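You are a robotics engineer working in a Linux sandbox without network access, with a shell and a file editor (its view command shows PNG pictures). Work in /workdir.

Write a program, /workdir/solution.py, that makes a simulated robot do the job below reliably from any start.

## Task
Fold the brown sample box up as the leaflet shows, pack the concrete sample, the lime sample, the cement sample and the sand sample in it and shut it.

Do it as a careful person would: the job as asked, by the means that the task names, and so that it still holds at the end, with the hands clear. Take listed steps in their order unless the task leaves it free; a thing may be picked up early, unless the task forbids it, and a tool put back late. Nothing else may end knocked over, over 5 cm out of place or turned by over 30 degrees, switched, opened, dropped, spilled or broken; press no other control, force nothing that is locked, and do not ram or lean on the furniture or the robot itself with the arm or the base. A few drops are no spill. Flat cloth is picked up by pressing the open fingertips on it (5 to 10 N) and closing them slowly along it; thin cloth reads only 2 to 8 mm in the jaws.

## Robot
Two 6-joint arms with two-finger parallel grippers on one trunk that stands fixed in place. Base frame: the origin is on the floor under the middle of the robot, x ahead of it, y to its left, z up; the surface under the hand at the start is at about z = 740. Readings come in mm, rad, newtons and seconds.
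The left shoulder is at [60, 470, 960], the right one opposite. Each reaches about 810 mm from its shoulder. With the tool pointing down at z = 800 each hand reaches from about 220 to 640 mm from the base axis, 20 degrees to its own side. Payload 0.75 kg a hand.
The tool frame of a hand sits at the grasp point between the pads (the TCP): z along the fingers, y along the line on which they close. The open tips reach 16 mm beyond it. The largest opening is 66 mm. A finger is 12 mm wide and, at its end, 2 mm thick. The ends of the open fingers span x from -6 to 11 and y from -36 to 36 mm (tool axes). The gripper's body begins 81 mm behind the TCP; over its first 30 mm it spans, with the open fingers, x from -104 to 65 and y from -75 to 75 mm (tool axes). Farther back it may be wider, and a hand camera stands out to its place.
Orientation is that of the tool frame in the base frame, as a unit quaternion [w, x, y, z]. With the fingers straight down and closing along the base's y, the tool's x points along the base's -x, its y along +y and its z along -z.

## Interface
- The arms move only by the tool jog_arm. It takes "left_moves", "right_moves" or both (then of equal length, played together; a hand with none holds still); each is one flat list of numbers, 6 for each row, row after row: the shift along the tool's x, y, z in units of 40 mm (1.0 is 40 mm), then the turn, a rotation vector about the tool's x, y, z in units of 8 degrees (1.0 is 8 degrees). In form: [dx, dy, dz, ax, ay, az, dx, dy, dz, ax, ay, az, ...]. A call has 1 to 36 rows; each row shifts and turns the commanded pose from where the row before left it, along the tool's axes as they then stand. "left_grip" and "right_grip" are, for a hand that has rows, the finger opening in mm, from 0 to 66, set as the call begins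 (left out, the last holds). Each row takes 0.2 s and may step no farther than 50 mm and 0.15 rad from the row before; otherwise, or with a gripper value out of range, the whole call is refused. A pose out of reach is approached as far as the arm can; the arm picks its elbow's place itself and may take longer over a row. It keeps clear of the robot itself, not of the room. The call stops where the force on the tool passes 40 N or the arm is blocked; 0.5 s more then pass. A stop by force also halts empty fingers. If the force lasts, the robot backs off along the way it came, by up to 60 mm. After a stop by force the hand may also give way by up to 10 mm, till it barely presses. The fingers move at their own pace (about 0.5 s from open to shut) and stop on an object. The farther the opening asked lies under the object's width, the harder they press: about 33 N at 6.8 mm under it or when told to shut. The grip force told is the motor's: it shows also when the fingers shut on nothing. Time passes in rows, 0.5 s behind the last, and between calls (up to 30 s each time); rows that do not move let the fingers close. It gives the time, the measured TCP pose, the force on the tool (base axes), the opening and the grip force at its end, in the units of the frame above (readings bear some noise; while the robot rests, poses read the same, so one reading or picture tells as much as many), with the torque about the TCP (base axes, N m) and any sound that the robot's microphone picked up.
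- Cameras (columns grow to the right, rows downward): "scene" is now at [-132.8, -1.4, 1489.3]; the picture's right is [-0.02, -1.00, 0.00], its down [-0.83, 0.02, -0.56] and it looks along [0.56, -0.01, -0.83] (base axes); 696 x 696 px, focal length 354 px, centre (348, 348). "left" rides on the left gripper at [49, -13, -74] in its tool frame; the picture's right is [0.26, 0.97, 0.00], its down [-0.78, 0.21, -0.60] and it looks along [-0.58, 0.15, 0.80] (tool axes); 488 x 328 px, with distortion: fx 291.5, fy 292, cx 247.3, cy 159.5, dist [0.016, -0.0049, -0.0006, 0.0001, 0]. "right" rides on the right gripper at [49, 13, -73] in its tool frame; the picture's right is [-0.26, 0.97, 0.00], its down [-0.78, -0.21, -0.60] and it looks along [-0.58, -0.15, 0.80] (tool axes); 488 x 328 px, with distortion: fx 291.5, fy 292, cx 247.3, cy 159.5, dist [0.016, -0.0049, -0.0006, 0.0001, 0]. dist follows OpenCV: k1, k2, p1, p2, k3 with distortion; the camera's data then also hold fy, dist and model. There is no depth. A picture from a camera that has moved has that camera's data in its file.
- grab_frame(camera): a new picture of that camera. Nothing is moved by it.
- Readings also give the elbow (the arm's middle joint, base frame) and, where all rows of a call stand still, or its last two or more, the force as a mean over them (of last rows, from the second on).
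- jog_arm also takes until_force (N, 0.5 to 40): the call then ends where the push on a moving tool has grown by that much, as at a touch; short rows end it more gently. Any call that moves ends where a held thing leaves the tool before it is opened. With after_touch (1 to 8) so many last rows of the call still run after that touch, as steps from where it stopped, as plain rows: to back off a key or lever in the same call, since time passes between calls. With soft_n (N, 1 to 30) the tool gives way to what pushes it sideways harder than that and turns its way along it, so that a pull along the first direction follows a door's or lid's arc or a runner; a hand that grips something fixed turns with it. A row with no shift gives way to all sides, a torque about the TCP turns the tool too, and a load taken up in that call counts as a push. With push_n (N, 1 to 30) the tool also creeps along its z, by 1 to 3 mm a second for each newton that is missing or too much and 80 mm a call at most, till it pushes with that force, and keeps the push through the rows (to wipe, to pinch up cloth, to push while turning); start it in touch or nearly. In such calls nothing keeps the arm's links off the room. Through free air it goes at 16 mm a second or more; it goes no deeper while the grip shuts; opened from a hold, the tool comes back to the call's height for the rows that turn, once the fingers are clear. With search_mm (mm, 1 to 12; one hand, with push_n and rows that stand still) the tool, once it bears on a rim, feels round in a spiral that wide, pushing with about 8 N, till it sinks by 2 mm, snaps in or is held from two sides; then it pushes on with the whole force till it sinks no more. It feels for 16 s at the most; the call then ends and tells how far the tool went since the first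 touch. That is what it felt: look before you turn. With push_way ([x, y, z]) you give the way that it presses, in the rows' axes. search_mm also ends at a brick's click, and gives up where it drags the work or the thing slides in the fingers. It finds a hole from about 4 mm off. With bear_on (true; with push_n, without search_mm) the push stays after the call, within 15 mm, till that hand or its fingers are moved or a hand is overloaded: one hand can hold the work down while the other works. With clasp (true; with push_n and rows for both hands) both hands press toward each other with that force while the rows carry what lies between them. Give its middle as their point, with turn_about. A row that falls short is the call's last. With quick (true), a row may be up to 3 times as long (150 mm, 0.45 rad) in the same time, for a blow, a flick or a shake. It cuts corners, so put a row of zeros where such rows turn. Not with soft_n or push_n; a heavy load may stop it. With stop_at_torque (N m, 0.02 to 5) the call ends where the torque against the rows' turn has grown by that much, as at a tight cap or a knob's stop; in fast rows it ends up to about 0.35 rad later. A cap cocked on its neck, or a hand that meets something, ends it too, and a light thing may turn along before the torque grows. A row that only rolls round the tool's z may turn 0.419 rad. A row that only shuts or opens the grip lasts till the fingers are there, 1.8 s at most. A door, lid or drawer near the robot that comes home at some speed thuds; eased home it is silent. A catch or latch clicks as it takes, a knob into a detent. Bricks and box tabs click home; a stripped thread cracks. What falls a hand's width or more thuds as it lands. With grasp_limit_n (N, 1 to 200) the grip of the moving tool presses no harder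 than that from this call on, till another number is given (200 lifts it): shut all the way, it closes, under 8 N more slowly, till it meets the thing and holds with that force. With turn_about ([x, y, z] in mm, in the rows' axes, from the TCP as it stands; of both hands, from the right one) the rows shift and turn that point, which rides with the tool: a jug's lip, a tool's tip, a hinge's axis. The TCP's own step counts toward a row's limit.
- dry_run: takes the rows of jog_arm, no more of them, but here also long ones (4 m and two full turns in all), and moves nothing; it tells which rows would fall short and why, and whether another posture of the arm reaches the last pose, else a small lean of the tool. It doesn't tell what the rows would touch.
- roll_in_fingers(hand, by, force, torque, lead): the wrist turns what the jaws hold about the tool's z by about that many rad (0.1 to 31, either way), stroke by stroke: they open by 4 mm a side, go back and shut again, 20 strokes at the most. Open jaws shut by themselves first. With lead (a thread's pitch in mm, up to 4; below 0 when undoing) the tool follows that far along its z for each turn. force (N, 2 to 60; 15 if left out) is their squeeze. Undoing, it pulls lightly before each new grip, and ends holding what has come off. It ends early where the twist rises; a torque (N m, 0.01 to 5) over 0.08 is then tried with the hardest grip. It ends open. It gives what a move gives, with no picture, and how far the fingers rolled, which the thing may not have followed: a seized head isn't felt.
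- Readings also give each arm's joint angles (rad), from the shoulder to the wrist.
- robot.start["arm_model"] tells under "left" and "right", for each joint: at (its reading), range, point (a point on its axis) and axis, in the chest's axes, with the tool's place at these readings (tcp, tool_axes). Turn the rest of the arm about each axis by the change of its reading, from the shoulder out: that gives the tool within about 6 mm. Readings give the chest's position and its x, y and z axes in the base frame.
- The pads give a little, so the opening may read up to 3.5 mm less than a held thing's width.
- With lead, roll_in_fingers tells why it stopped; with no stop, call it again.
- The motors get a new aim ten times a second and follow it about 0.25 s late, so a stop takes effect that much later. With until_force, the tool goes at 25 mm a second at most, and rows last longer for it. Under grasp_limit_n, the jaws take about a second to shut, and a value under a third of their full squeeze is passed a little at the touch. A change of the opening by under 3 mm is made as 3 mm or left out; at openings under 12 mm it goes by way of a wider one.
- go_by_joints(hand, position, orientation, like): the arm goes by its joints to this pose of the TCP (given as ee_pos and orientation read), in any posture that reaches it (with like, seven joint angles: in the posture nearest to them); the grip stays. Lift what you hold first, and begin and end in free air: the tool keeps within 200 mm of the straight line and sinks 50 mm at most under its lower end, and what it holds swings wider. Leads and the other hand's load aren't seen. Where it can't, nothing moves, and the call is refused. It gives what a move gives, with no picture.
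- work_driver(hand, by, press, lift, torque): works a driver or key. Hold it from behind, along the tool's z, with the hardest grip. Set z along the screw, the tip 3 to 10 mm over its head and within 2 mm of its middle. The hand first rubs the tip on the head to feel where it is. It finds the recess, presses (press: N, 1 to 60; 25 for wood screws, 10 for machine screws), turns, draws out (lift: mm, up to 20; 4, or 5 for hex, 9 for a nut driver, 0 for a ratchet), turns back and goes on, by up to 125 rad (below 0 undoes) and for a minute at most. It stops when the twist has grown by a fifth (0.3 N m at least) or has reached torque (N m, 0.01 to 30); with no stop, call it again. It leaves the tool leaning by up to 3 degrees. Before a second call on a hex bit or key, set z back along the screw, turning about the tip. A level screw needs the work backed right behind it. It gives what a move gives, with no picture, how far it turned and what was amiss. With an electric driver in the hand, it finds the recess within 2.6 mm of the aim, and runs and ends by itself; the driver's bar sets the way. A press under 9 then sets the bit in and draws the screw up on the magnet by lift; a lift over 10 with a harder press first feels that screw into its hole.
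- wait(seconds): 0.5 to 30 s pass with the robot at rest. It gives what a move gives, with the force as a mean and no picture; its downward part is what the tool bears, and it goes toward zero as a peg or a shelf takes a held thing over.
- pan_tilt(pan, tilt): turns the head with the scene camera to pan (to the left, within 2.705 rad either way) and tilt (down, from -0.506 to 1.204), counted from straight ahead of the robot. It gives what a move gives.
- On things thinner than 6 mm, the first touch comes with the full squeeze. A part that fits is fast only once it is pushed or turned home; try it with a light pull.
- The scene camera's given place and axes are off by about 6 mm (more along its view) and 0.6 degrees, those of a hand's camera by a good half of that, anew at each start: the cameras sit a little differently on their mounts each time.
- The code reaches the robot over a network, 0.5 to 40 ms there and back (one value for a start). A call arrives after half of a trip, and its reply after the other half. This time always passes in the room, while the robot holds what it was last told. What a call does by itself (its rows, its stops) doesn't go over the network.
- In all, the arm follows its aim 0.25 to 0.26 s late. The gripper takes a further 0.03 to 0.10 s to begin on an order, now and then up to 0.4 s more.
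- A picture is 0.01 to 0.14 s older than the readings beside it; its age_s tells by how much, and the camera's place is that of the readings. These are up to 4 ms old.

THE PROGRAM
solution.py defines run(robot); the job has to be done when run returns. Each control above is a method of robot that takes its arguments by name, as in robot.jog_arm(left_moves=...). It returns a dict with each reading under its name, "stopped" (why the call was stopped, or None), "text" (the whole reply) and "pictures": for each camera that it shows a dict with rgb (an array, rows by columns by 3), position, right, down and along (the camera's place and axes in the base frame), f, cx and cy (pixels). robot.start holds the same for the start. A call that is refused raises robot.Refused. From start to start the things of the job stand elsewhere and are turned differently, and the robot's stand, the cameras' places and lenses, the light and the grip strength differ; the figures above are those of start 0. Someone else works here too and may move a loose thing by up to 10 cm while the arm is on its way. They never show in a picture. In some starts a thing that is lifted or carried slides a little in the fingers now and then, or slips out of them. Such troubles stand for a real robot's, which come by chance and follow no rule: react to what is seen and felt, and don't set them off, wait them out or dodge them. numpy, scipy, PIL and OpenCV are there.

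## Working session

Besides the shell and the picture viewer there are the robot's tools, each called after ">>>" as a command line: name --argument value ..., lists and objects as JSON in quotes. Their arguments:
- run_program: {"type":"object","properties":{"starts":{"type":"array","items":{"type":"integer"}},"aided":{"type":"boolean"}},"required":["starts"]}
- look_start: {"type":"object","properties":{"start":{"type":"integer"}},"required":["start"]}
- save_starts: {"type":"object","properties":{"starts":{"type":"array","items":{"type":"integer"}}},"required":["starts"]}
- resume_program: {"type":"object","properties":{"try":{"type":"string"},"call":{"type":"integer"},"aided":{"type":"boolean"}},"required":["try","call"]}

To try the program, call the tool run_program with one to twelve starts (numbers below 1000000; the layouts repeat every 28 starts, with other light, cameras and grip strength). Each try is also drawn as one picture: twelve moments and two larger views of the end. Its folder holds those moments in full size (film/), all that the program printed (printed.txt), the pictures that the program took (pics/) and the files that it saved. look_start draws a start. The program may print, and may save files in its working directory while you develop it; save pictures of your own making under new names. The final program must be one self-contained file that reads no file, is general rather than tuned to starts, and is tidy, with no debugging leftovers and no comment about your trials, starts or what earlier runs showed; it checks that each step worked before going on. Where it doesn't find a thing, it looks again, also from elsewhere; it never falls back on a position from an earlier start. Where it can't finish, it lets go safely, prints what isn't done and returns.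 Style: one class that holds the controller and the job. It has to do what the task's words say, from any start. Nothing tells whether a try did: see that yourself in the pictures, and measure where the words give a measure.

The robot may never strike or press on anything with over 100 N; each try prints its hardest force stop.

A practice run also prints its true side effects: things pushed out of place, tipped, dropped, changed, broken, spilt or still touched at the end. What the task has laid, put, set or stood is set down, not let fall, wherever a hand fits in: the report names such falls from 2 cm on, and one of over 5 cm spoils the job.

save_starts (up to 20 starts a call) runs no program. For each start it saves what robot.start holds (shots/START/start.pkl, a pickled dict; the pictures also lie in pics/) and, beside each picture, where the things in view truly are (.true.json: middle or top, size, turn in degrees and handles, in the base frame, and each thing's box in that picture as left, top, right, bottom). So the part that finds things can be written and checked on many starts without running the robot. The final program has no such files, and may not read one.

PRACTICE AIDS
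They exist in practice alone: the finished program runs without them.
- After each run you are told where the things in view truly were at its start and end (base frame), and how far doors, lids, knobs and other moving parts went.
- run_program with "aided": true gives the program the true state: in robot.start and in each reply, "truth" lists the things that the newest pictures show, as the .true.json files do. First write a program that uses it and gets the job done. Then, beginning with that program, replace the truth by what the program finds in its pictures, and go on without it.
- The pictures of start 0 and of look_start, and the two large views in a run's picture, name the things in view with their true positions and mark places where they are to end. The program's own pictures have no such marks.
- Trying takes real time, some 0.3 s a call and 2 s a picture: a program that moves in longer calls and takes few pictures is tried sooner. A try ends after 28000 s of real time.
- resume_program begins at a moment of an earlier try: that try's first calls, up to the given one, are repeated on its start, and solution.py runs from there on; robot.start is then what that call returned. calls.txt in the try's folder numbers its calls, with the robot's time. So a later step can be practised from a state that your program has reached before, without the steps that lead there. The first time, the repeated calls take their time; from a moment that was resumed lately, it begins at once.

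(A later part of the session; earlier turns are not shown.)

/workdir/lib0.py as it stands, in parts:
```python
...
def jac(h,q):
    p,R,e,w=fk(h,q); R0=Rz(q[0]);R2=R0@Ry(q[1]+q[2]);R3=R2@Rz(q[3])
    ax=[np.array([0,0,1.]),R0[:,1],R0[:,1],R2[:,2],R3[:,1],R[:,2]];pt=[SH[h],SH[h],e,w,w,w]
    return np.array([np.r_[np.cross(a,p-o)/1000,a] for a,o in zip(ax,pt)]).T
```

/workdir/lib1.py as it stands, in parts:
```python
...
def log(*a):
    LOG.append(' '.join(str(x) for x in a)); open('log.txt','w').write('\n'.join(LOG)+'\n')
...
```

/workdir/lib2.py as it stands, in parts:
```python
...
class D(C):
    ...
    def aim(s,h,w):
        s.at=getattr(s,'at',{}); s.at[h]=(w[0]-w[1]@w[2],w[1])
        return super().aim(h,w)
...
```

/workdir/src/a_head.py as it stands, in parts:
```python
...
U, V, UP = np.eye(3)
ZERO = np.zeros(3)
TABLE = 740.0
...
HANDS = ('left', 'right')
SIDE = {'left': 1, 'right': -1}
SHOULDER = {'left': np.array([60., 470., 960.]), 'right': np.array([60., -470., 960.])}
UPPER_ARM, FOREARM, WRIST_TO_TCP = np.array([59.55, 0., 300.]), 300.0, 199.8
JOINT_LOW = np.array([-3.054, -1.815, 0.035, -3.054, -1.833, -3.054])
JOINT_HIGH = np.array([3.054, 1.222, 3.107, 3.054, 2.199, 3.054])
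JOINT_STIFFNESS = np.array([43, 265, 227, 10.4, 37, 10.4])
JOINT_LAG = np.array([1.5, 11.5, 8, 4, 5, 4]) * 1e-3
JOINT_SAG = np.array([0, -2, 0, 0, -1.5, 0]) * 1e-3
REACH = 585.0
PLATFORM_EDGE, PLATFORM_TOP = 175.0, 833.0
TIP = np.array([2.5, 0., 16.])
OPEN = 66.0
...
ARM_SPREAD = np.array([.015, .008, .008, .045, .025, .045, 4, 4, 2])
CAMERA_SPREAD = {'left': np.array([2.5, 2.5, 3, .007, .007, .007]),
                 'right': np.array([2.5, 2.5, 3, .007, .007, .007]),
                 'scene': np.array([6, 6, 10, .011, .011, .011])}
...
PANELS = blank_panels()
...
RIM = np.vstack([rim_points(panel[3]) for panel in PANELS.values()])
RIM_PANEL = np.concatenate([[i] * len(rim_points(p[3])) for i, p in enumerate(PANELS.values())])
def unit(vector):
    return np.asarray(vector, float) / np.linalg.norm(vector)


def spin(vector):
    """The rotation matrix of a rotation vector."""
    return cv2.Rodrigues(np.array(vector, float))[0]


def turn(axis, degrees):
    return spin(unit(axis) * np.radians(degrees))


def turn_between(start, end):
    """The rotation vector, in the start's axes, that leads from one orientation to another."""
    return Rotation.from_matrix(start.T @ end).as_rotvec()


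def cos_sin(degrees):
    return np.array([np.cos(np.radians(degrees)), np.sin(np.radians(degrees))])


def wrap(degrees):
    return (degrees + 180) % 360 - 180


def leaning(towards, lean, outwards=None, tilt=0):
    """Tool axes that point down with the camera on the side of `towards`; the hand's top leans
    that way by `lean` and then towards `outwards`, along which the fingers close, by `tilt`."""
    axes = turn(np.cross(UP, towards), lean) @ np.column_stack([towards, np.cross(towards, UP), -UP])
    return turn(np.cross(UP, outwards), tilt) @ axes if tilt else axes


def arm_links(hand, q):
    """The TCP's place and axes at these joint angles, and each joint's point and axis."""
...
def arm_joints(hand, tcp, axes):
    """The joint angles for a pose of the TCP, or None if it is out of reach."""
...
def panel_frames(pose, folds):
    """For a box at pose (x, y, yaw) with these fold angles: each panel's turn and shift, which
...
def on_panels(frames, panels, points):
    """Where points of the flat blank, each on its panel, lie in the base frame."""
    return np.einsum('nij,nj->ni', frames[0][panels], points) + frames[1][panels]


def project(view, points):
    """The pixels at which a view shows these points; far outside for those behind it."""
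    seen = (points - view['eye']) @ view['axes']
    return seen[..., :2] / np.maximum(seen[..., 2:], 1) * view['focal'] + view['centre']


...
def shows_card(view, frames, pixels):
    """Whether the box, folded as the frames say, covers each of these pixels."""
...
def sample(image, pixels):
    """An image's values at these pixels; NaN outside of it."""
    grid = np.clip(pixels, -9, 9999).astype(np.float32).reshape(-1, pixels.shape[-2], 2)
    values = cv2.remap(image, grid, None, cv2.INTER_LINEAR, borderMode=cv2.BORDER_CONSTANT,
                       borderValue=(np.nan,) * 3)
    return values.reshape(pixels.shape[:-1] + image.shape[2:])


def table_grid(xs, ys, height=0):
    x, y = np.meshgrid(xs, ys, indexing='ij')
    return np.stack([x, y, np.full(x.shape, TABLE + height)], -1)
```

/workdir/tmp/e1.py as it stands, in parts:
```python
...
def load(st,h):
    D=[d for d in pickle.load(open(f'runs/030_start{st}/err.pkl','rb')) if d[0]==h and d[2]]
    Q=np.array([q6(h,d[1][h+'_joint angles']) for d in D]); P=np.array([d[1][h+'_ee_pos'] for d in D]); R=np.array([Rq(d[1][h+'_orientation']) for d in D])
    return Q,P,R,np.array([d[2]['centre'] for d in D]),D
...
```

View /workdir/tmp/m.png

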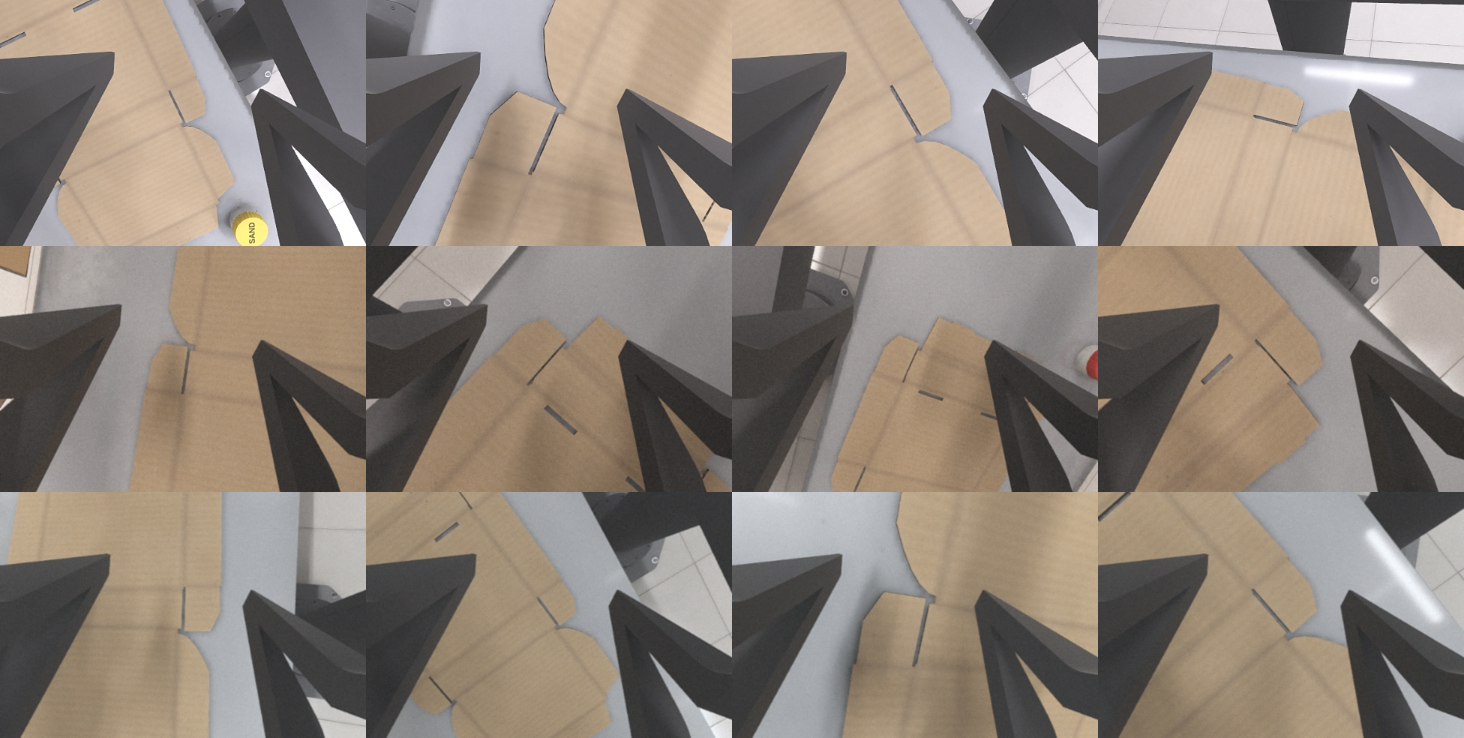

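```bash
cd /workdir && cat > src/b_ctrl.py <<'E'
def corner_cloud(low, high):
    """Points over the surface of a block."""
    ticks = [np.linspace(a, b, int(np.ceil((b - a) / 12)) + 1) for a, b in zip(low, high)]
    grid = np.stack(np.meshgrid(*ticks, indexing='ij'), -1).reshape(-1, 3)
    return grid[((grid == low) | (grid == high)).any(1)]


# The gripper's rail, wrist, camera and spare mount, in tool axes.
HAND_BODY = {hand: np.vstack([corner_cloud(*block) for block in (
    ((-22, -75, -111), (28, 75, -81)), ((-25, -32, -200), (25, 32, -111)),
    ((28, -13 * s - 18, -111), (66, -13 * s + 18, -68)), ((-108, -23, -140), (-25, 23, -92)))])
    for hand, s in SIDE.items()}


def finger_cloud(width):
    """Points on the tapering fingers at this opening, in tool axes."""
    back = np.arange(0, 98, 8.)
    swell = np.minimum(back, 73) * .34
    return np.vstack([np.c_[2.5 + x * (5.5 + swell), y * (width / 2 + (2 + swell) * outer), 16 - back]
                      for x in (-1, 0, 1) for y in (-1, 1) for outer in (0, 1)])


class BoxPacker:
    """The controller of the two arms, the sight, and the job."""

    def __init__(self, robot):
        self.robot = robot
        self.reading = robot.start
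        self.clicks = 0
        self.arm_error = {hand: np.zeros(9) for hand in HANDS}
        self.camera_error = {camera: np.zeros(6) for camera in CAMERA_SPREAD}
        self.table_colour = {}
        self.mount = {}
        self.commanded, self.aimed, self.joints, self.lag, self.trim = {}, {}, {}, {}, {}
        for hand in HANDS:
            tcp, axes = self.read_pose(hand)
            picture = robot.start['pictures'][hand]
            self.mount[hand] = (axes.T @ (picture['position'] - tcp), axes.T @ self.axes_of(picture))
            self.take_command(hand, tcp, axes)
        self.box = np.zeros(3)
        self.folds = {}
        self.front_hand, self.lid_hand = HANDS
        self.holding_down = None
        self.samples = {}
        self.leaflet = None
        self.table_edge = 0.0

    # ---------------------------------------------------------------- the arms

    def read_pose(self, hand):
        w, x, y, z = self.reading[hand + '_orientation']
        return np.array(self.reading[hand + '_ee_pos'], float), Rotation.from_quat([x, y, z, w]).as_matrix()

    def read_joints(self, hand):
        angles, s = self.reading[hand + '_joint angles'], -SIDE[hand]
        return np.array([s * angles[0], angles[1], angles[3], s * angles[4], angles[5], s * angles[6]])

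    def true_pose(self, hand, q=None, error=None):
        """Where the TCP truly is at these readings of the joints."""
        error = self.arm_error[hand] if error is None else error
        tcp, axes = arm_links(hand, (self.read_joints(hand) if q is None else q) + error[:6])[:2]
        return tcp + error[6:], axes

    def take_command(self, hand, tcp, axes):
        """Note the pose that the robot now holds as its command for this hand."""
        self.commanded[hand] = tcp, axes
        self.joints[hand] = self.read_joints(hand)
        self.aimed[hand] = (*self.true_pose(hand), ZERO, ZERO)
        self.lag[hand], self.trim[hand] = np.zeros(6), np.zeros(6)

    def joints_for(self, hand, aim):
        """The readings at which the hand meets an aim: (point, tool axes, that point in the tool
        frame, force to exert there). None if the arm cannot get there."""
        point, axes, offset, _ = aim
        q = arm_joints(hand, point - axes @ offset - self.arm_error[hand][6:], axes)
        if q is None:
            return None
        q = q - self.arm_error[hand][:6]
        return q if (q > JOINT_LOW).all() and (q < JOINT_HIGH).all() else None

    def stretch(self, hand, aim):
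        """How far the wrist is from the shoulder at an aim."""
        point, axes, offset, _ = aim
        wrist = point - axes @ (offset + UP * WRIST_TO_TCP)
        return np.linalg.norm(wrist - self.arm_error[hand][6:] - SHOULDER[hand])

    def command_for(self, hand, aim):
        """The pose to command so that the soft joints come to rest at the aim, with its force."""
        q = self.joints_for(hand, aim)
        if q is None:
            raise RuntimeError(f'the {hand} hand cannot reach {aim[0].round()}')
        q = q + self.trim[hand]
        self.lag[hand] = np.clip(self.lag[hand] + 4 * (q - self.joints[hand]), -JOINT_LAG, JOINT_LAG)
        self.joints[hand] = q
        tcp, axes, points, joint_axes = arm_links(hand, q)
        torque = np.cross(joint_axes, tcp + axes @ aim[2] - points) @ aim[3] / 1000
        q = q + torque / JOINT_STIFFNESS + self.lag[hand] + JOINT_SAG
        return arm_links(hand, np.clip(q, JOINT_LOW + .005, JOINT_HIGH - .005))[:2]

    def note(self, reply):
        self.reading = reply
        self.clicks += sum(line.count('click') for line in reply['text'].split('\n') if 'heard' in line)

    def move(self, paths, grip=None, step=30, rows=1, force_step=3, **options):
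        """Lead each hand through its aims, all in step, by at most `step` mm a row."""
        paths = {hand: path if isinstance(path, list) else [path] for hand, path in paths.items()}
        poses = {hand: [] for hand in paths}
        for leg in range(max(map(len, paths.values()))):
            count, legs = rows, {}
            for hand, path in paths.items():
                point, axes, offset, force = aim = path[min(leg, len(path) - 1)]
                point0, axes0, offset0, force0 = self.aimed[hand]
                point0, twist = point0 + axes0 @ (offset - offset0), turn_between(axes0, axes)
                legs[hand] = point0, point - point0, axes0, twist, offset, force0, force - force0
                self.aimed[hand] = aim
                count = max(count, np.linalg.norm(point - point0) / step, np.linalg.norm(twist) / .1,
                            np.linalg.norm(force - force0) / force_step)
            for t in np.linspace(0, 1, int(np.ceil(count - 1e-6)) + 1)[1:]:
                for hand, (point, shift, axes, twist, offset, force, rise) in legs.items():
                    poses[hand].append(self.command_for(
                        hand, (point + shift * t, axes @ spin(twist * t), offset, force + rise * t)))
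        options.update({hand + '_grip': float(width) for hand, width in (grip or {}).items()})
        self.jog(poses, options)

    def jog(self, poses, options):
        """Command these poses, one a row."""
        rows = {hand: [] for hand in poses}
        for goals in zip(*poses.values()):
            legs = {hand: (tcp - self.commanded[hand][0], turn_between(self.commanded[hand][1], axes))
                    for hand, (tcp, axes) in zip(poses, goals)}
            count = 1 + int(max(max(np.linalg.norm(shift) / 49, np.linalg.norm(twist) / .148)
                                for shift, twist in legs.values()))
            for (hand, (shift, twist)), goal in zip(legs.items(), goals):
                for i in range(count):
                    axes = self.commanded[hand][1] @ spin(twist * i / count)
                    rows[hand].append(np.r_[axes.T @ shift / 40, np.degrees(twist) / 8] / count)
                self.commanded[hand] = goal
        for first in range(0, max(map(len, rows.values())), 36):
            moves = {hand + '_moves': np.ravel(rows[hand][first:first + 36]).tolist() for hand in rows}
            self.note(self.robot.jog_arm(**moves, **options))
            if self.reading['stopped']:
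                for hand in poses:
                    self.take_command(hand, *self.read_pose(hand))
                raise RuntimeError(self.reading['stopped'])

    def settle(self, *hands):
        """In free air: take out what the readings still differ from the aim."""
        for _ in range(2):
            for hand in hands:
                miss = self.joints_for(hand, self.aimed[hand]) - self.read_joints(hand)
                self.trim[hand] = self.trim[hand] + .8 * miss * (abs(miss) > .0012)
            self.move({hand: self.aimed[hand] for hand in hands})

    def wait(self, seconds):
        self.note(self.robot.wait(seconds=seconds))

    def raised(self, hand, height=110):
        """The hand's aim, lifted to this height if it is lower, and without force."""
        point, axes, offset, _ = self.aimed[hand]
        return np.array([*point[:2], max(point[2], TABLE + height)]), axes, offset, ZERO

    def rest_aim(self, hand):
        return np.array([310., SIDE[hand] * 500, 990.]), leaning(-U, 0), ZERO, ZERO

    def park(self, *hands):
        """Lift the hands and take them to their own sides, out of the scene camera's way."""
        for hand in hands:
            self.trim[hand] = np.zeros(6)
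        if any(np.linalg.norm(self.aimed[hand][0] - self.rest_aim(hand)[0]) > 1 for hand in hands):
            self.move({hand: [self.raised(hand, 130), self.rest_aim(hand)] for hand in hands}, step=45)

    def clearance(self, hand, aim, width=OPEN):
        """The room that the hand has at an aim from the table, the platform and the leaflet."""
        point, axes, offset, _ = aim
        body = point + (HAND_BODY[hand] - offset) @ axes.T
        cloud = np.vstack([body, point + (finger_cloud(width) - offset) @ axes.T])
        platform = np.hypot(np.maximum(cloud[:, 0] - PLATFORM_EDGE, 0),
                            np.maximum(cloud[:, 2] - PLATFORM_TOP, 0))
        return min(body[:, 2].min() - TABLE + 15, platform.min(), self.leaflet_gap(cloud).min())

    def leaflet_gap(self, points):
        """How far points are in front of the leaflet or beside it."""
        middle, along, half = self.leaflet
        away = points - middle
        ahead = away @ np.cross(UP, along) + LEAFLET_SLOPE * away[:, 2]
        beside = np.maximum(abs(away @ along) - half, 0)
        return np.hypot(np.maximum(ahead, 0), beside)

E
cat > src/c_sight.py <<'E'
    # ---------------------------------------------------------------- sight

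    @staticmethod
    def axes_of(picture):
        axes = np.column_stack([picture['right'], picture['down'], picture['along']])
        return Rotation.from_matrix(axes).as_matrix()

    def look(self, camera):
        reply = self.robot.grab_frame(camera=camera)
        self.note(reply)
        return self.view_of(camera, reply['pictures'][camera])

    def view_of(self, camera, picture):
        """A picture made ready for measuring: undistorted, its colours set against the table's."""
        focal = np.array([picture['f'], picture.get('fy', picture['f'])])
        centre = np.array([picture['cx'], picture['cy']]) - PIXEL_MIDDLE
        rgb = np.asarray(picture['rgb'], np.float32)
        if 'dist' in picture:
            matrix = np.array([[focal[0], 0, centre[0]], [0, focal[1], centre[1]], [0, 0, 1]])
            rgb = cv2.undistort(rgb, matrix, np.array(picture['dist'], float))
        view = {'camera': camera, 'focal': focal, 'centre': centre,
                'q': self.read_joints(camera) if camera in HANDS else None,
                'told': (np.array(picture['position'], float), self.axes_of(picture))}
        view = self.placed(view)
        if camera not in self.table_colour:
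            grid = table_grid(np.arange(330, 530, 6), np.arange(-480, 480, 6))
            colours = sample(cv2.blur(rgb, (3, 3)), project(view, grid)).reshape(-1, 3)
            colours = colours[colours[:, 1] > .72 * np.nanpercentile(colours[:, 1], 80)]
            hue = colours[:, 0] / colours[:, 2]
            self.table_colour[camera] = np.median(colours[hue < np.percentile(hue, 5) * 1.15], 0)
        view['rgb'] = rgb = cv2.GaussianBlur(rgb, (0, 0), .7) / self.table_colour[camera]
        red, green, blue = cv2.split(cv2.blur(rgb, (3, 3)) + .01)
        other = ((green < .66) & (red < 1.2 * blue)) | (red > 1.45 * green) | (green > 1.6 * blue)
        other = cv2.dilate(other.astype(np.uint8), np.ones((3, 3) if camera == 'scene' else (7, 7)))
        view['card'] = np.where(other, np.nan, (rgb[..., 0] - rgb[..., 2]) / .35).astype(np.float32)
        return view

    def placed(self, view, arm_error=None, camera_error=None):
        """The view with its camera where it truly is."""
        camera = view['camera']
        error = self.camera_error[camera] if camera_error is None else camera_error
        eye, axes = view['told']
        if camera in HANDS:
            read_tcp, read_axes = arm_links(camera, view['q'])[:2]
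            tcp, true_axes = self.true_pose(camera, view['q'], arm_error)
            change = true_axes @ read_axes.T
            eye, axes = tcp + change @ (eye - read_tcp), change @ axes
        return {**view, 'eye': eye + axes @ error[:3], 'axes': axes @ spin(error[3:])}

    @staticmethod
    def match_outline(view, frames, radius):
        """Pair points of the box's silhouette with the card's edge, sought `radius` pixels to either
        side. Gives the points' places in RIM, the edge's pixels, its normals, and how many were sought."""
        points = on_panels(frames, RIM_PANEL, RIM[:, :3])
        pixels = project(view, points)
        index = np.flatnonzero(np.isfinite(sample(view['card'], pixels)))
        if len(index) == 0:
            return index, np.zeros((0, 2)), np.zeros((0, 2)), 0
        ahead = on_panels(frames, RIM_PANEL[index], RIM[index, :3] + RIM[index, 3:])
        pixels = pixels[index]
        normals = (project(view, ahead) - pixels) @ np.array([[0, 1], [-1, 0]])
        normals /= np.linalg.norm(normals, axis=1)[:, None] + 1e-9
        broad = np.maximum(2.5, 4 * view['focal'][0] / np.linalg.norm(points[index] - view['eye'], axis=1))
        sides = [shows_card(view, frames, pixels + normals * np.reshape(reach, (-1, 1)))
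                 for reach in (-broad, -.05, .05, broad)]
        edge = (sides[0] == sides[1]) & (sides[1] != sides[2]) & (sides[2] == sides[3])
        if not edge.any():
            return index[:0], np.zeros((0, 2)), np.zeros((0, 2)), 0
        index, pixels = index[edge], pixels[edge]
        normals = normals[edge] * np.where(sides[1][edge], 1, -1)[:, None]
        steps = np.arange(-radius - 2.5, radius + 2.6, .5)
        profile = sample(view['card'], pixels[:, None] + normals[:, None] * steps[:, None])
        drop = profile[:, :-10] + profile[:, 2:-8] - profile[:, 8:-2] - profile[:, 10:]
        steps, sought = steps[5:-5], np.isfinite(drop[:, drop.shape[1] // 2]).sum()
        best = np.nan_to_num(drop * (1 - .3 * abs(steps) / radius)).argmax(1)
        window = np.clip(best[:, None] + np.arange(11), 0, profile.shape[1] - 1)
        cut = np.take_along_axis(profile, window, 1)
        inside, outside = cut[:, :2].mean(1), cut[:, -2:].mean(1)
        found = (inside - outside > .35) & (outside < .5) & np.isfinite(cut).all(1)
        share = (cut[found] - outside[found, None]) / (inside - outside)[found, None]
        shift = steps[best[found]] + .5 * (np.clip(share, 0, 1)[:, 1:-1].sum(1) - 4.5)
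        return index[found], pixels[found] + normals[found] * shift[:, None], normals[found], sought

    def fit(self, model, start, mean, spread, radii):
        """Fit the numbers x so that the box's silhouette lies on the card's edges. model(x) gives
        pairs of a view and panel frames. Returns x, its spread, and each view's share of edges met."""
        def misses(x):
            return [((project(view, on_panels(frames, RIM_PANEL[index], RIM[index, :3])) - pixels)
                     * normals).sum(1) for (view, frames), (index, pixels, normals, _) in zip(model(x), matches)]

        def residuals(scaled):
            miss = np.concatenate(misses(mean + scaled * spread))
            soft = max(.7, radius / 6)
            return np.r_[np.sign(miss) * np.sqrt(np.log1p((miss / soft) ** 2)) * .5, scaled]

        x = np.array(start, float)
        for radius in radii:
            matches = [self.match_outline(view, frames, radius * (.4 if view['camera'] == 'scene' else 1) + 1)
                       for view, frames in model(x)]
            result = least_squares(residuals, (x - mean) / spread, max_nfev=6, ftol=1e-3)
            x = mean + result.x * spread
        doubt = spread * np.sqrt(np.diag(np.linalg.inv(result.jac.T @ result.jac)))
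        return x, doubt, [(abs(miss) < 1.5).sum() / max(match[3], 30) for miss, match in zip(misses(x), matches)]

    def track(self, views, free=(), shift=4., radii=(12, 6, 3)):
        """Update the box's pose, and the angles of the folds named in `free`, from these views.
        Returns the share of the silhouette that the best of the views confirms."""
        def model(x):
            frames = panel_frames(x[:3], {**self.folds, **dict(zip(free, x[3:]))})
            return [(view, frames) for view in views]

        start = np.r_[self.box, [self.folds.get(name, 0) for name in free]]
        x, _, shares = self.fit(model, start, start, np.r_[shift, shift, shift / 2, [10] * len(free)], radii)
        self.box = x[:3]
        self.folds.update(zip(free, x[3:]))
        return max(shares)

    def find_blank(self, view):
        """Seek the flat blank all over the table. Returns how well it was found."""
        cell = 4.
        xs, ys = np.arange(40, 880, cell), np.arange(-660, 660, cell)
        card = np.nan_to_num(np.clip(sample(view['card'], project(view, table_grid(xs, ys))), 0, 1) - .5)
        ticks = np.arange(-64, 65) * cell
        flat = np.zeros((len(ticks),) * 2, np.float32)
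        for panel in PANELS.values():
            for outline in panel[3]:
                corners = (np.array(outline) - [0, 60])[:, ::-1] / cell + 64
                cv2.fillConvexPoly(flat, np.round(corners * 16).astype(np.int32), 1, shift=4)
        pattern = 2 * flat - cv2.dilate(flat, np.ones((15, 15)))
        found = []
        for yaw in range(0, 360, 4):
            turned = cv2.warpAffine(pattern, cv2.getRotationMatrix2D((64, 64), yaw, 1), flat.shape)
            _, score, _, (j, i) = cv2.minMaxLoc(cv2.matchTemplate(card, turned, cv2.TM_CCORR))
            found.append((score, *(np.array([xs[i + 64], ys[j + 64]]) - 60 * cos_sin(yaw + 90)), yaw))
        first = max(found)
        second = max(f for f in found if abs(wrap(f[3] - first[3])) > 90)
        self.folds, tried = {}, []
        for _, x, y, yaw in (first, second):
            self.box = np.array([x, y, wrap(yaw)], float)
            tried.append((self.track([view], shift=15, radii=(15, 8, 4, 3)), tuple(self.box)))
        share, box = max(tried)
        self.box = np.array(box)
        return share

E
cat >> src/a_head.py <<'E'
PIXEL_MIDDLE = 0.5
LEAFLET_SLOPE = 0.2
E
cat > tmp/load.py <<'E'
import sys,pickle,json,time,glob; sys.path.insert(0,'/workdir')
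exec(''.join(open(f).read() for f in sorted(glob.glob('/workdir/src/[a-y]_*.py'))))
np.set_printoptions(precision=2,suppress=True,linewidth=200)
class Fake:
    def __init__(s,n): s.start=pickle.load(open(f'/workdir/shots/{n}/start.pkl','rb'))
def truth(n):
    T={}
    for f in glob.glob(f'/workdir/shots/{n}/pics/*.true.json'):
        t=json.load(open(f)); t=t if isinstance(t,list) else t['things']; T.update({x['name']:x for x in t})
    return T
E
cat > tmp/t1.py <<'E'
exec(open('/workdir/tmp/load.py').read())
for n in range(28):
    b=BoxPacker(Fake(n)); t0=time.time(); v=b.view_of('scene',b.robot.start['pictures']['scene']); sh=b.find_blank(v); T=truth(n)['brown sample box']
    print(n,round(sh,2),(b.box[:2]-T['centre'][:2]).round(),round(wrap(b.box[2]-T['yaw']),1),round(time.time()-t0,1),end=' | ')
E
python3 tmp/t1.py
```

```text
0 1.0 [6. 8.] 0.2 0.2 | 1 0.87 [-10.  -1.] -0.3 0.1 | 2 1.04 [8. 3.] 0.5 0.1 | 3 0.74 [-3. -8.] -0.2 0.1 | 4 1.02 [-3.  3.] 0.7 0.1 | 5 0.99 [ 2. -3.] 0.4 0.1 | 6 1.03 [-1. -0.] 0.8 0.1 | 7 0.89 [-10.   4.] 0.2 0.1 | 8 1.02 [6. 1.] 0.9 0.1 | 9 0.83 [-0. 16.] 0.1 0.1 | 10 0.99 [ 8. -5.] -0.1 0.1 | 11 1.01 [ 3. -5.] 0.1 0.1 | 12 0.99 [4. 7.] 0.2 0.1 | 13 1.01 [ 5. -9.] 0.8 0.1 | 14 1.0 [6. 9.] -0.2 0.1 | 15 1.0 [19.  7.] -0.0 0.1 | 16 0.95 [-7. -3.] 0.2 0.1 | 17 0.59 [-12.  -4.] -0.3 0.1 | 18 1.01 [-9.  8.] 0.1 0.1 | 19 0.99 [19. -0.] 1.1 0.1 | 20 1.0 [13.  1.] -0.2 0.1 | 21 0.99 [-12.  -5.] -0.6 0.1 | 22 0.81 [12. -7.] 0.1 0.1 | 23 1.0 [16.  4.] 0.7 0.1 | 24 0.94 [-1.  1.] 0.2 0.1 | 25 0.71 [-12.   4.] -0.8 0.1 | 26 1.03 [11. -4.] 0.4 0.1 | 27 0.99 [-6. -5.] -0.1 0.1 | 
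```

```bash
cd /workdir && cat > tmp/t2.py <<'E'
exec(open('/workdir/tmp/load.py').read())
ims=[]
for n in (1,2,5,7,9,13,16,18,20,22,23,26):
    b=BoxPacker(Fake(n)); v=b.view_of('scene',b.robot.start['pictures']['scene'])
    g=sample(v['rgb'],project(v,table_grid(np.arange(900,180,-3),np.arange(700,-700,-3))))
    im=np.clip(np.nan_to_num(g)*300-170,0,255).astype(np.uint8)[...,::-1].copy(); cv2.putText(im,str(n),(5,20),0,.7,(0,0,255),2); ims.append(im)
cv2.imwrite('tmp/m.png',np.vstack([np.hstack(ims[i:i+3]) for i in range(0,12,3)]))
E
python3 tmp/t2.py
```

```text
(no output)
```

View /workdir/tmp/m.png

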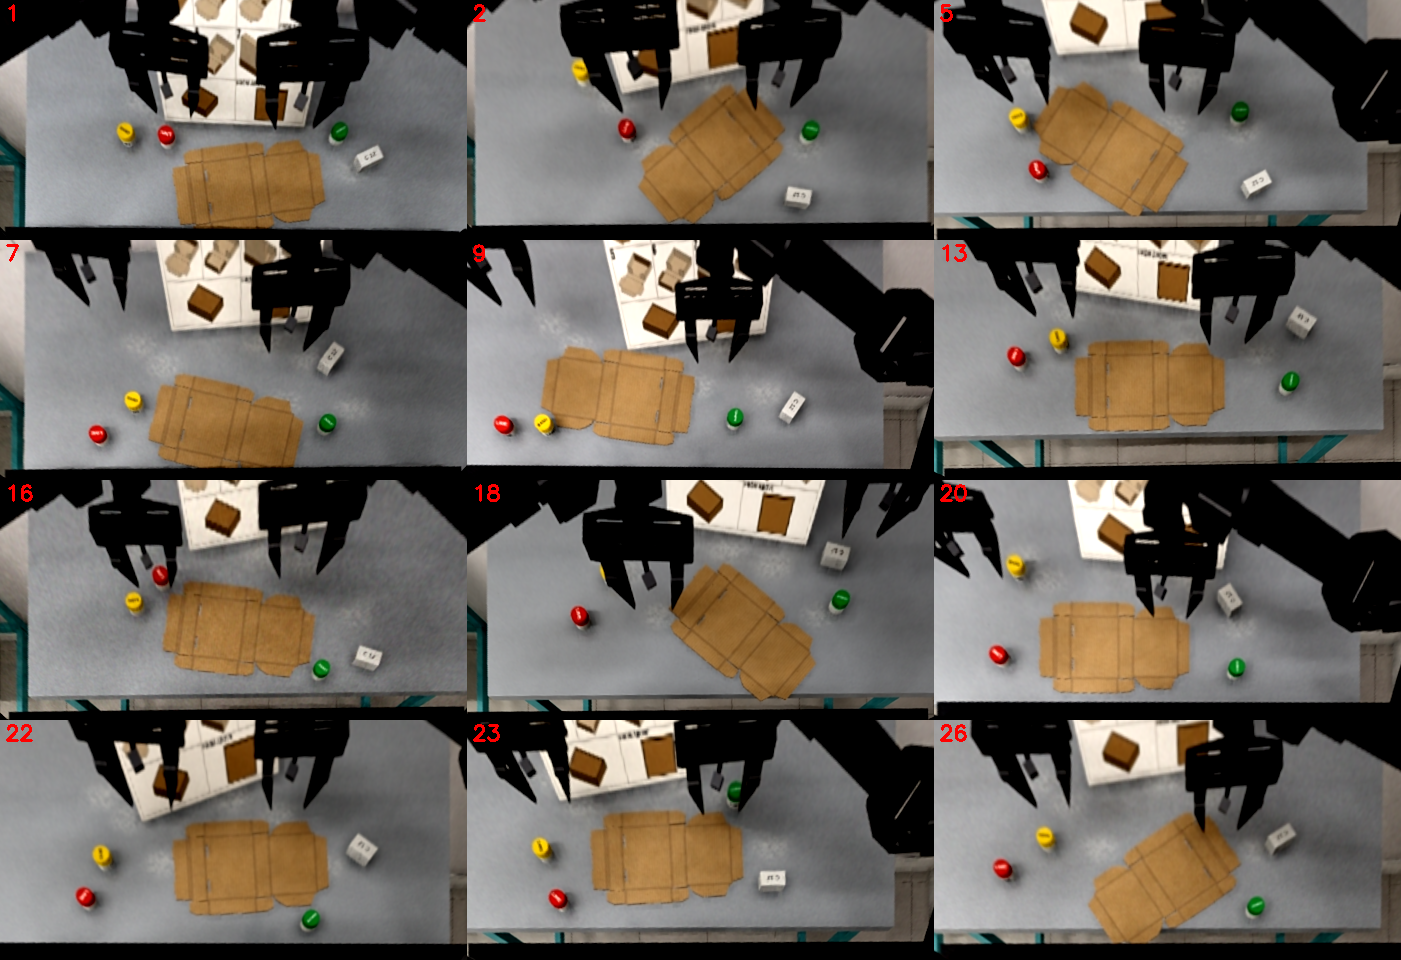

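```bash
cd /workdir && cat >> src/a_head.py <<'E'

JAR_RADIUS, JAR_HEIGHT = 23.5, 32.0
BLOCK = np.array([70., 40., 28.])
CONCRETE = 'concrete sample'
# The jars are told apart by their lids: how much of each lid's colour a pixel has.
LID_COLOURS = {
    'lime sample': lambda red, green, blue: np.log(red / green) / .65 - .25,
    'cement sample': lambda red, green, blue: np.log(green / np.maximum(red, blue)) / .35,
    'sand sample': lambda red, green, blue: np.log(np.minimum(green, red) / blue) / .5 - .45}
SAMPLES = (CONCRETE, *LID_COLOURS)
E
cat > src/d_find.py <<'E'
    def find_surroundings(self, view):
        """The table's near edge, and the line on which the leaflet stands."""
        xs, ys = np.arange(170, 950, 3.), np.arange(-560, 560, 4.)
        colours = np.nan_to_num(sample(view['rgb'], project(view, table_grid(xs, ys))))
        light = colours.min(2)
        rise = np.median(light[3:] - light[:-3], 1)
        self.table_edge = xs[np.flatnonzero((abs(rise) > .05) & (xs[3:] < 380)).max(initial=0)]
        white = (light > 1.15) & (xs > 450)[:, None]
        labels, count = ndimage.label(white)
        sheet = labels == 1 + np.argmax(np.bincount(labels.ravel(), minlength=2)[1:])
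        columns = np.flatnonzero(sheet.any(0))
        if len(columns) < 50:
            raise RuntimeError('the leaflet is not in view')
        foot = np.c_[xs[sheet.argmax(0)[columns]], ys[columns]]
        lines = [(a, unit(b - a)) for a in foot[::4] for b in foot[::4] if b[1] > a[1] + 120]
        foot = max((foot[abs((foot - a) @ [way[1], -way[0]]) < 7] for a, way in lines), key=len)
        slope, offset = np.polyfit(foot[:, 1], foot[:, 0], 1)
        ends = np.array([[slope * y + offset, y, TABLE] for y in foot[[0, -1], 1]])
        self.leaflet = ends.mean(0), unit(ends[1] - ends[0]), np.linalg.norm(ends[1] - ends[0]) / 2 + 10

    def find_sample(self, view, name, near=None, span=130, floor=0.):
        """Seek a sample all over the table, or near a place. Gives (x, y, yaw), or None."""
        cell = 3. if near is None else 1.5
        xs, ys = ((np.arange(170, 800, cell), np.arange(-660, 660, cell)) if near is None else
                  [c + np.arange(-span - 50, span + 50, cell) for c in near[:2]])
        grid = table_grid(xs, ys, floor + (BLOCK[2] if name == CONCRETE else JAR_HEIGHT - 5))
        colours = sample(view['rgb'], project(view, grid)) + .01
        half = int(48 / cell)
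        x, y = np.mgrid[-half:half + 1, -half:half + 1] * cell
        if name == CONCRETE:
            light = cv2.morphologyEx(np.nan_to_num(colours.min(2), nan=1), cv2.MORPH_CLOSE,
                                     np.ones((int(9 / cell) | 1,) * 2))
            feature = np.clip(light, .93, 1.2) * 4
            sight = unit(grid[len(xs) // 2, len(ys) // 2, :2] - view['eye'][:2])
            patterns = {yaw: self.block_pattern(x, y, yaw, sight) for yaw in range(0, 180, 4)}
        else:
            feature = np.nan_to_num(np.clip(LID_COLOURS[name](*cv2.split(colours)), 0, 1))
            rim = np.hypot(x, y) - JAR_RADIUS
            inside, outside = (rim < 0) & (rim > -14), (rim >= 0) & (rim < 9)
            patterns = {0: inside / inside.sum() - outside / outside.sum()}
        free = self.leaflet_gap(table_grid(xs, ys).reshape(-1, 3)).reshape(feature.shape) > 25
        free &= (xs > self.table_edge)[:, None]
        found = []
        for yaw, pattern in patterns.items():
            scores = cv2.matchTemplate(feature.astype(np.float32), pattern.astype(np.float32), cv2.TM_CCORR)
            _, score, _, (j, i) = cv2.minMaxLoc(scores * free[half:-half, half:-half])
            found.append((score, xs[i + half], ys[j + half], yaw))
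        self.score = max(found)[0]
        return np.array(max(found)[1:]) if max(found)[0] > (.15 if name == CONCRETE else .35) else None

    @staticmethod
    def block_pattern(x, y, yaw, sight):
        """Weights that answer to the rim of the block's top; edges with a side face under them count less."""
        ways = np.array([cos_sin(yaw + 90 * k) for k in range(4)])
        beyond = np.stack([x, y], -1) @ ways.T - BLOCK[[0, 1, 0, 1]] / 2
        rim, weight = beyond.max(2), (1 + .5 * ways @ sight)[beyond.argmax(2)]
        inside, outside = weight * ((rim < 0) & (rim > -8)), weight * ((rim >= 0) & (rim < 7))
        return inside / inside.sum() - outside / outside.sum()

    def viewing_aim(self, hand, target, bearing, elevation, distance, roll=0):
        """The aim at which the hand's camera looks at a target from this bearing and elevation."""
        back = np.r_[cos_sin(bearing) * cos_sin(elevation)[0], cos_sin(elevation)[1]]
        right = unit(np.cross(UP, back))
        camera = turn(back, roll) @ np.column_stack([right, np.cross(-back, right), -back]) @ turn(U, -9)
        axes = camera @ self.mount[hand][1].T
        return target + back * distance + axes @ (TIP - self.mount[hand][0]), axes, TIP, ZERO

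    def bearing(self, hand, point):
        """The direction, in degrees, from a point to the hand's shoulder."""
        return np.degrees(np.arctan2(*(SHOULDER[hand] - point)[1::-1]))

    def survey_aims(self, hand, count=10):
        """Aims from which the hand sees the blank, as unlike each other as can be."""
        aims = []
        for v, bearing, elevation, distance, roll in np.ndindex(2, 5, 4, 3, 3):
            target = self.at(0, 150 * v - 20, 0)
            aim = self.viewing_aim(hand, target, self.bearing(hand, target) + 25 * (bearing - 2),
                                   28 + 14 * elevation, 230 + 55 * distance, 35 * (roll - 1))
            q = self.joints_for(hand, aim)
            if (q is not None and q[4] > .4 and abs(q[3]) < 1.2 and abs(q[5]) < 2.4
                    and 85 < aim[0][2] - TABLE < 200 and self.stretch(hand, aim) < REACH
                    and self.clearance(hand, aim) > 60):
                aims.append((q, aim))
        if len(aims) < count:
            raise RuntimeError(f'the {hand} hand has no view of the blank')
        joints, chosen = np.array([q for q, _ in aims]), [0]
        while len(chosen) < count:
            chosen.append(np.linalg.norm(joints[:, None] - joints[chosen], axis=2).min(1).argmax())
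        return [aims[i][1] for i in sorted(chosen, key=lambda i: joints[i, 5] - joints[i, 3])]

    def calibrate(self):
        """Find how far the readings of the arms and cameras are off, from views of the flat blank."""
        self.park(*HANDS)
        self.note(self.robot.pan_tilt(pan=0., tilt=.95))
        scenes, views = [], []
        for hand in HANDS:
            for _ in range(3):
                scene = self.see_blank()
                before, seen = self.box.copy(), []
                self.find_surroundings(scene)
                for aim in self.survey_aims(hand):
                    self.move({hand: aim}, {hand: OPEN}, step=35)
                    self.wait(.5)
                    seen.append(self.look(hand))
                self.park(hand)
                self.see_blank()
                if np.linalg.norm(self.box - before) < 2:
                    break
            scenes.append(before)
            views.append([scene] + seen)
        self.adjust(scenes, views)

    def adjust(self, boxes, views):
        """Fit the errors of both arms and all cameras, and the blank's pose, to both hands' views."""
        def model(x):
            arms, cameras = dict(zip(HANDS, x[6:24].reshape(2, 9))), dict(zip(CAMERA_SPREAD, x[24:].reshape(3, 6)))
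            frames = [panel_frames(pose, {}) for pose in x[:6].reshape(2, 3)]
            return [(self.placed(view, arms.get(view['camera']), cameras[view['camera']]), frame)
                    for frame, series in zip(frames, views) for view in series]

        spread = np.r_[[30, 30, 5] * 2, ARM_SPREAD, ARM_SPREAD, np.ravel(list(CAMERA_SPREAD.values()))]
        mean = np.r_[np.ravel(boxes), np.zeros(36)]
        x, self.doubt, shares = self.fit(model, mean, mean, spread, (60, 45, 30, 20, 12, 6, 3, 3))
        self.shares = shares
        if min(np.median(part) for part in np.array_split(shares, 2)) < .6:
            raise RuntimeError('the views of the blank do not agree')
        self.box = x[3:6]
        self.arm_error = dict(zip(HANDS, x[6:24].reshape(2, 9)))
        self.camera_error = dict(zip(CAMERA_SPREAD, x[24:].reshape(3, 6)))
        for hand in HANDS:
            self.aimed[hand] = (*self.true_pose(hand), ZERO, ZERO)

    def see_blank(self):
        for _ in range(3):
            view = self.look('scene')
            if self.find_blank(view) > .45:
                return view
        raise RuntimeError('the flat box is not in view')

    def box_axes(self):
        return turn(UP, self.box[2])

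    def at(self, u, v, z):
        """A point of the box frame in the base frame."""
        return np.array([self.box[0], self.box[1], TABLE]) + self.box_axes() @ [u, v, z]

E
cat > tmp/t3.py <<'E'
exec(open('/workdir/tmp/load.py').read())
for n in range(28):
    b=BoxPacker(Fake(n)); v=b.view_of('scene',b.robot.start['pictures']['scene']); b.find_blank(v); T=truth(n); off=b.box[:2]-T['brown sample box']['centre'][:2]
    try: b.find_surroundings(v)
    except Exception as e: print(n,e); continue
    o=f"{n} edge{b.table_edge:.0f} lf{b.leaflet[0][:2].round()} {np.degrees(b.leaflet[1][0]):.0f} {b.leaflet[2]:.0f} "
    for k in SAMPLES:
        p=b.find_sample(v,k)
        if p is not None and k in T: p=b.find_sample(v,k,p,20)
        o+=f" {k[:3]}{b.score:.2f}"+('--' if p is None or k not in T else f"{np.linalg.norm(p[:2]-off-T[k]['centre'][:2]):3.0f}"+(f"/{wrap(2*(p[2]-T[k]['yaw']))/2:.0f}" if k==CONCRETE else ''))
    try: o+=f' {[len(b.survey_aims(h)) for h in HANDS]}'
    except Exception as e: o+=str(e)
    print(o)
E
time python3 tmp/t3.py
```

```text
0 edge227 lf[ 831. -134.] -7 101  con0.74  2/0 lim0.58  1 cem0.42  8 san0.83  2 [10, 10]
1 edge221 lf[535.   8.] 2 126  con0.86  8/0 lim0.62  5 cem0.64  7 san0.79  5 [10, 10]
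2 the leaflet is not in view
3 edge224 lf[595. 150.] -15 136  con0.84  6/-2 lim0.63  4 cem0.67  8 san0.74 14 [10, 10]
4 edge218 lf[827.  90.] 19 233  con0.76  2/1 lim0.66  5 cem0.67  3 san0.75  5 [10, 10]
5 edge266 lf[750. 212.] -4 130  con0.71  9/2 lim0.62  5 cem0.58  6 san0.75  3 [10, 10]
6 edge224 lf[769.  32.] 18 82  con0.81  6/-1 lim0.68  2 cem0.58  4 san0.81  5 [10, 10]
7 edge221 lf[642.  68.] -5 126  con0.43  7/1 lim0.66  5 cem0.72  6 san0.80  4 [10, 10]
8 edge230 lf[655.  -8.] -5 130  con0.70  2/1 lim0.44  9 cem0.64  2 san0.79  7 [10, 10]
9 edge221 lf[585. 134.] -8 97  con0.77 11/1 lim0.65  3 cem0.74  6 san0.79  2 [10, 10]
10 edge272 lf[762. 216.] 7 208  con0.50  7/1 lim0.56  4 cem0.53  5 san0.70  2 [10, 10]
11 edge230 lf[638.  90.] 3 100  con0.74  3/-1 lim0.59  3 cem0.64  3 san0.77  4 [10, 10]
12 edge227 lf[791.  22.] 12 86  con0.67  6/-1 lim0.62  1 cem0.68  5 san0.79  2 [10, 10]
13 edge323 lf[725.  90.] 9 194  con0.56  8/1 lim0.61 10 cem0.62  4 san0.76  8 [10, 10]
14 edge230 lf[727. -70.] -1 132  con0.80  2/0 lim0.65  2 cem0.63  1 san0.54  4 [10, 10]
15 the leaflet is not in view
16 edge260 lf[714.  30.] -10 113  con0.83  4/1 lim0.55 11 cem0.71  2 san0.76 11 [10, 10]
17 edge212 lf[659. -32.] 1 146  con0.72  8/0 lim0.57 14 cem0.64 11 san0.76 17 [10, 10]
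18 edge257 lf[ 738. -148.] 8 180  con0.42201/5 lim0.66  5 cem0.61  5 san0.12-- [10, 10]
19 edge239 lf[772.  90.] 33 119  con0.72  5/1 lim0.35-- cem0.32-- san0.79  9 [10, 10]
20 edge236 lf[710. 152.] -25 121  con0.50  3/-1 lim0.61  2 cem0.69  3 san0.69  2 [10, 10]
21 edge254 lf[706.  54.] 3 136  con0.65  3/1 lim0.54  2 cem0.58  5 san0.73  3 [10, 10]
22 the leaflet is not in view
23 edge278 lf[713. 164.] -9 128  con0.69  3/0 lim0.64  7 cem0.49  4 san0.75  5 [10, 10]
24 the leaflet is not in view
25 edge254 lf[701. -76.] -6 82  con0.49 12/1 lim0.71  5 cem0.55 14 san0.73 10 [10, 10]
26 edge275 lf[734.  98.] -8 153  con0.40505/-59 lim0.55  3 cem0.67  3 san0.74  3 [10, 10]
27 edge218 lf[696. -80.] 6 147  con0.83  6/-1 lim0.69  6 cem0.61  8 san0.14-- [10, 10]
real	0m9.329s
user	0m9.412s
sys	0m0.104s
```

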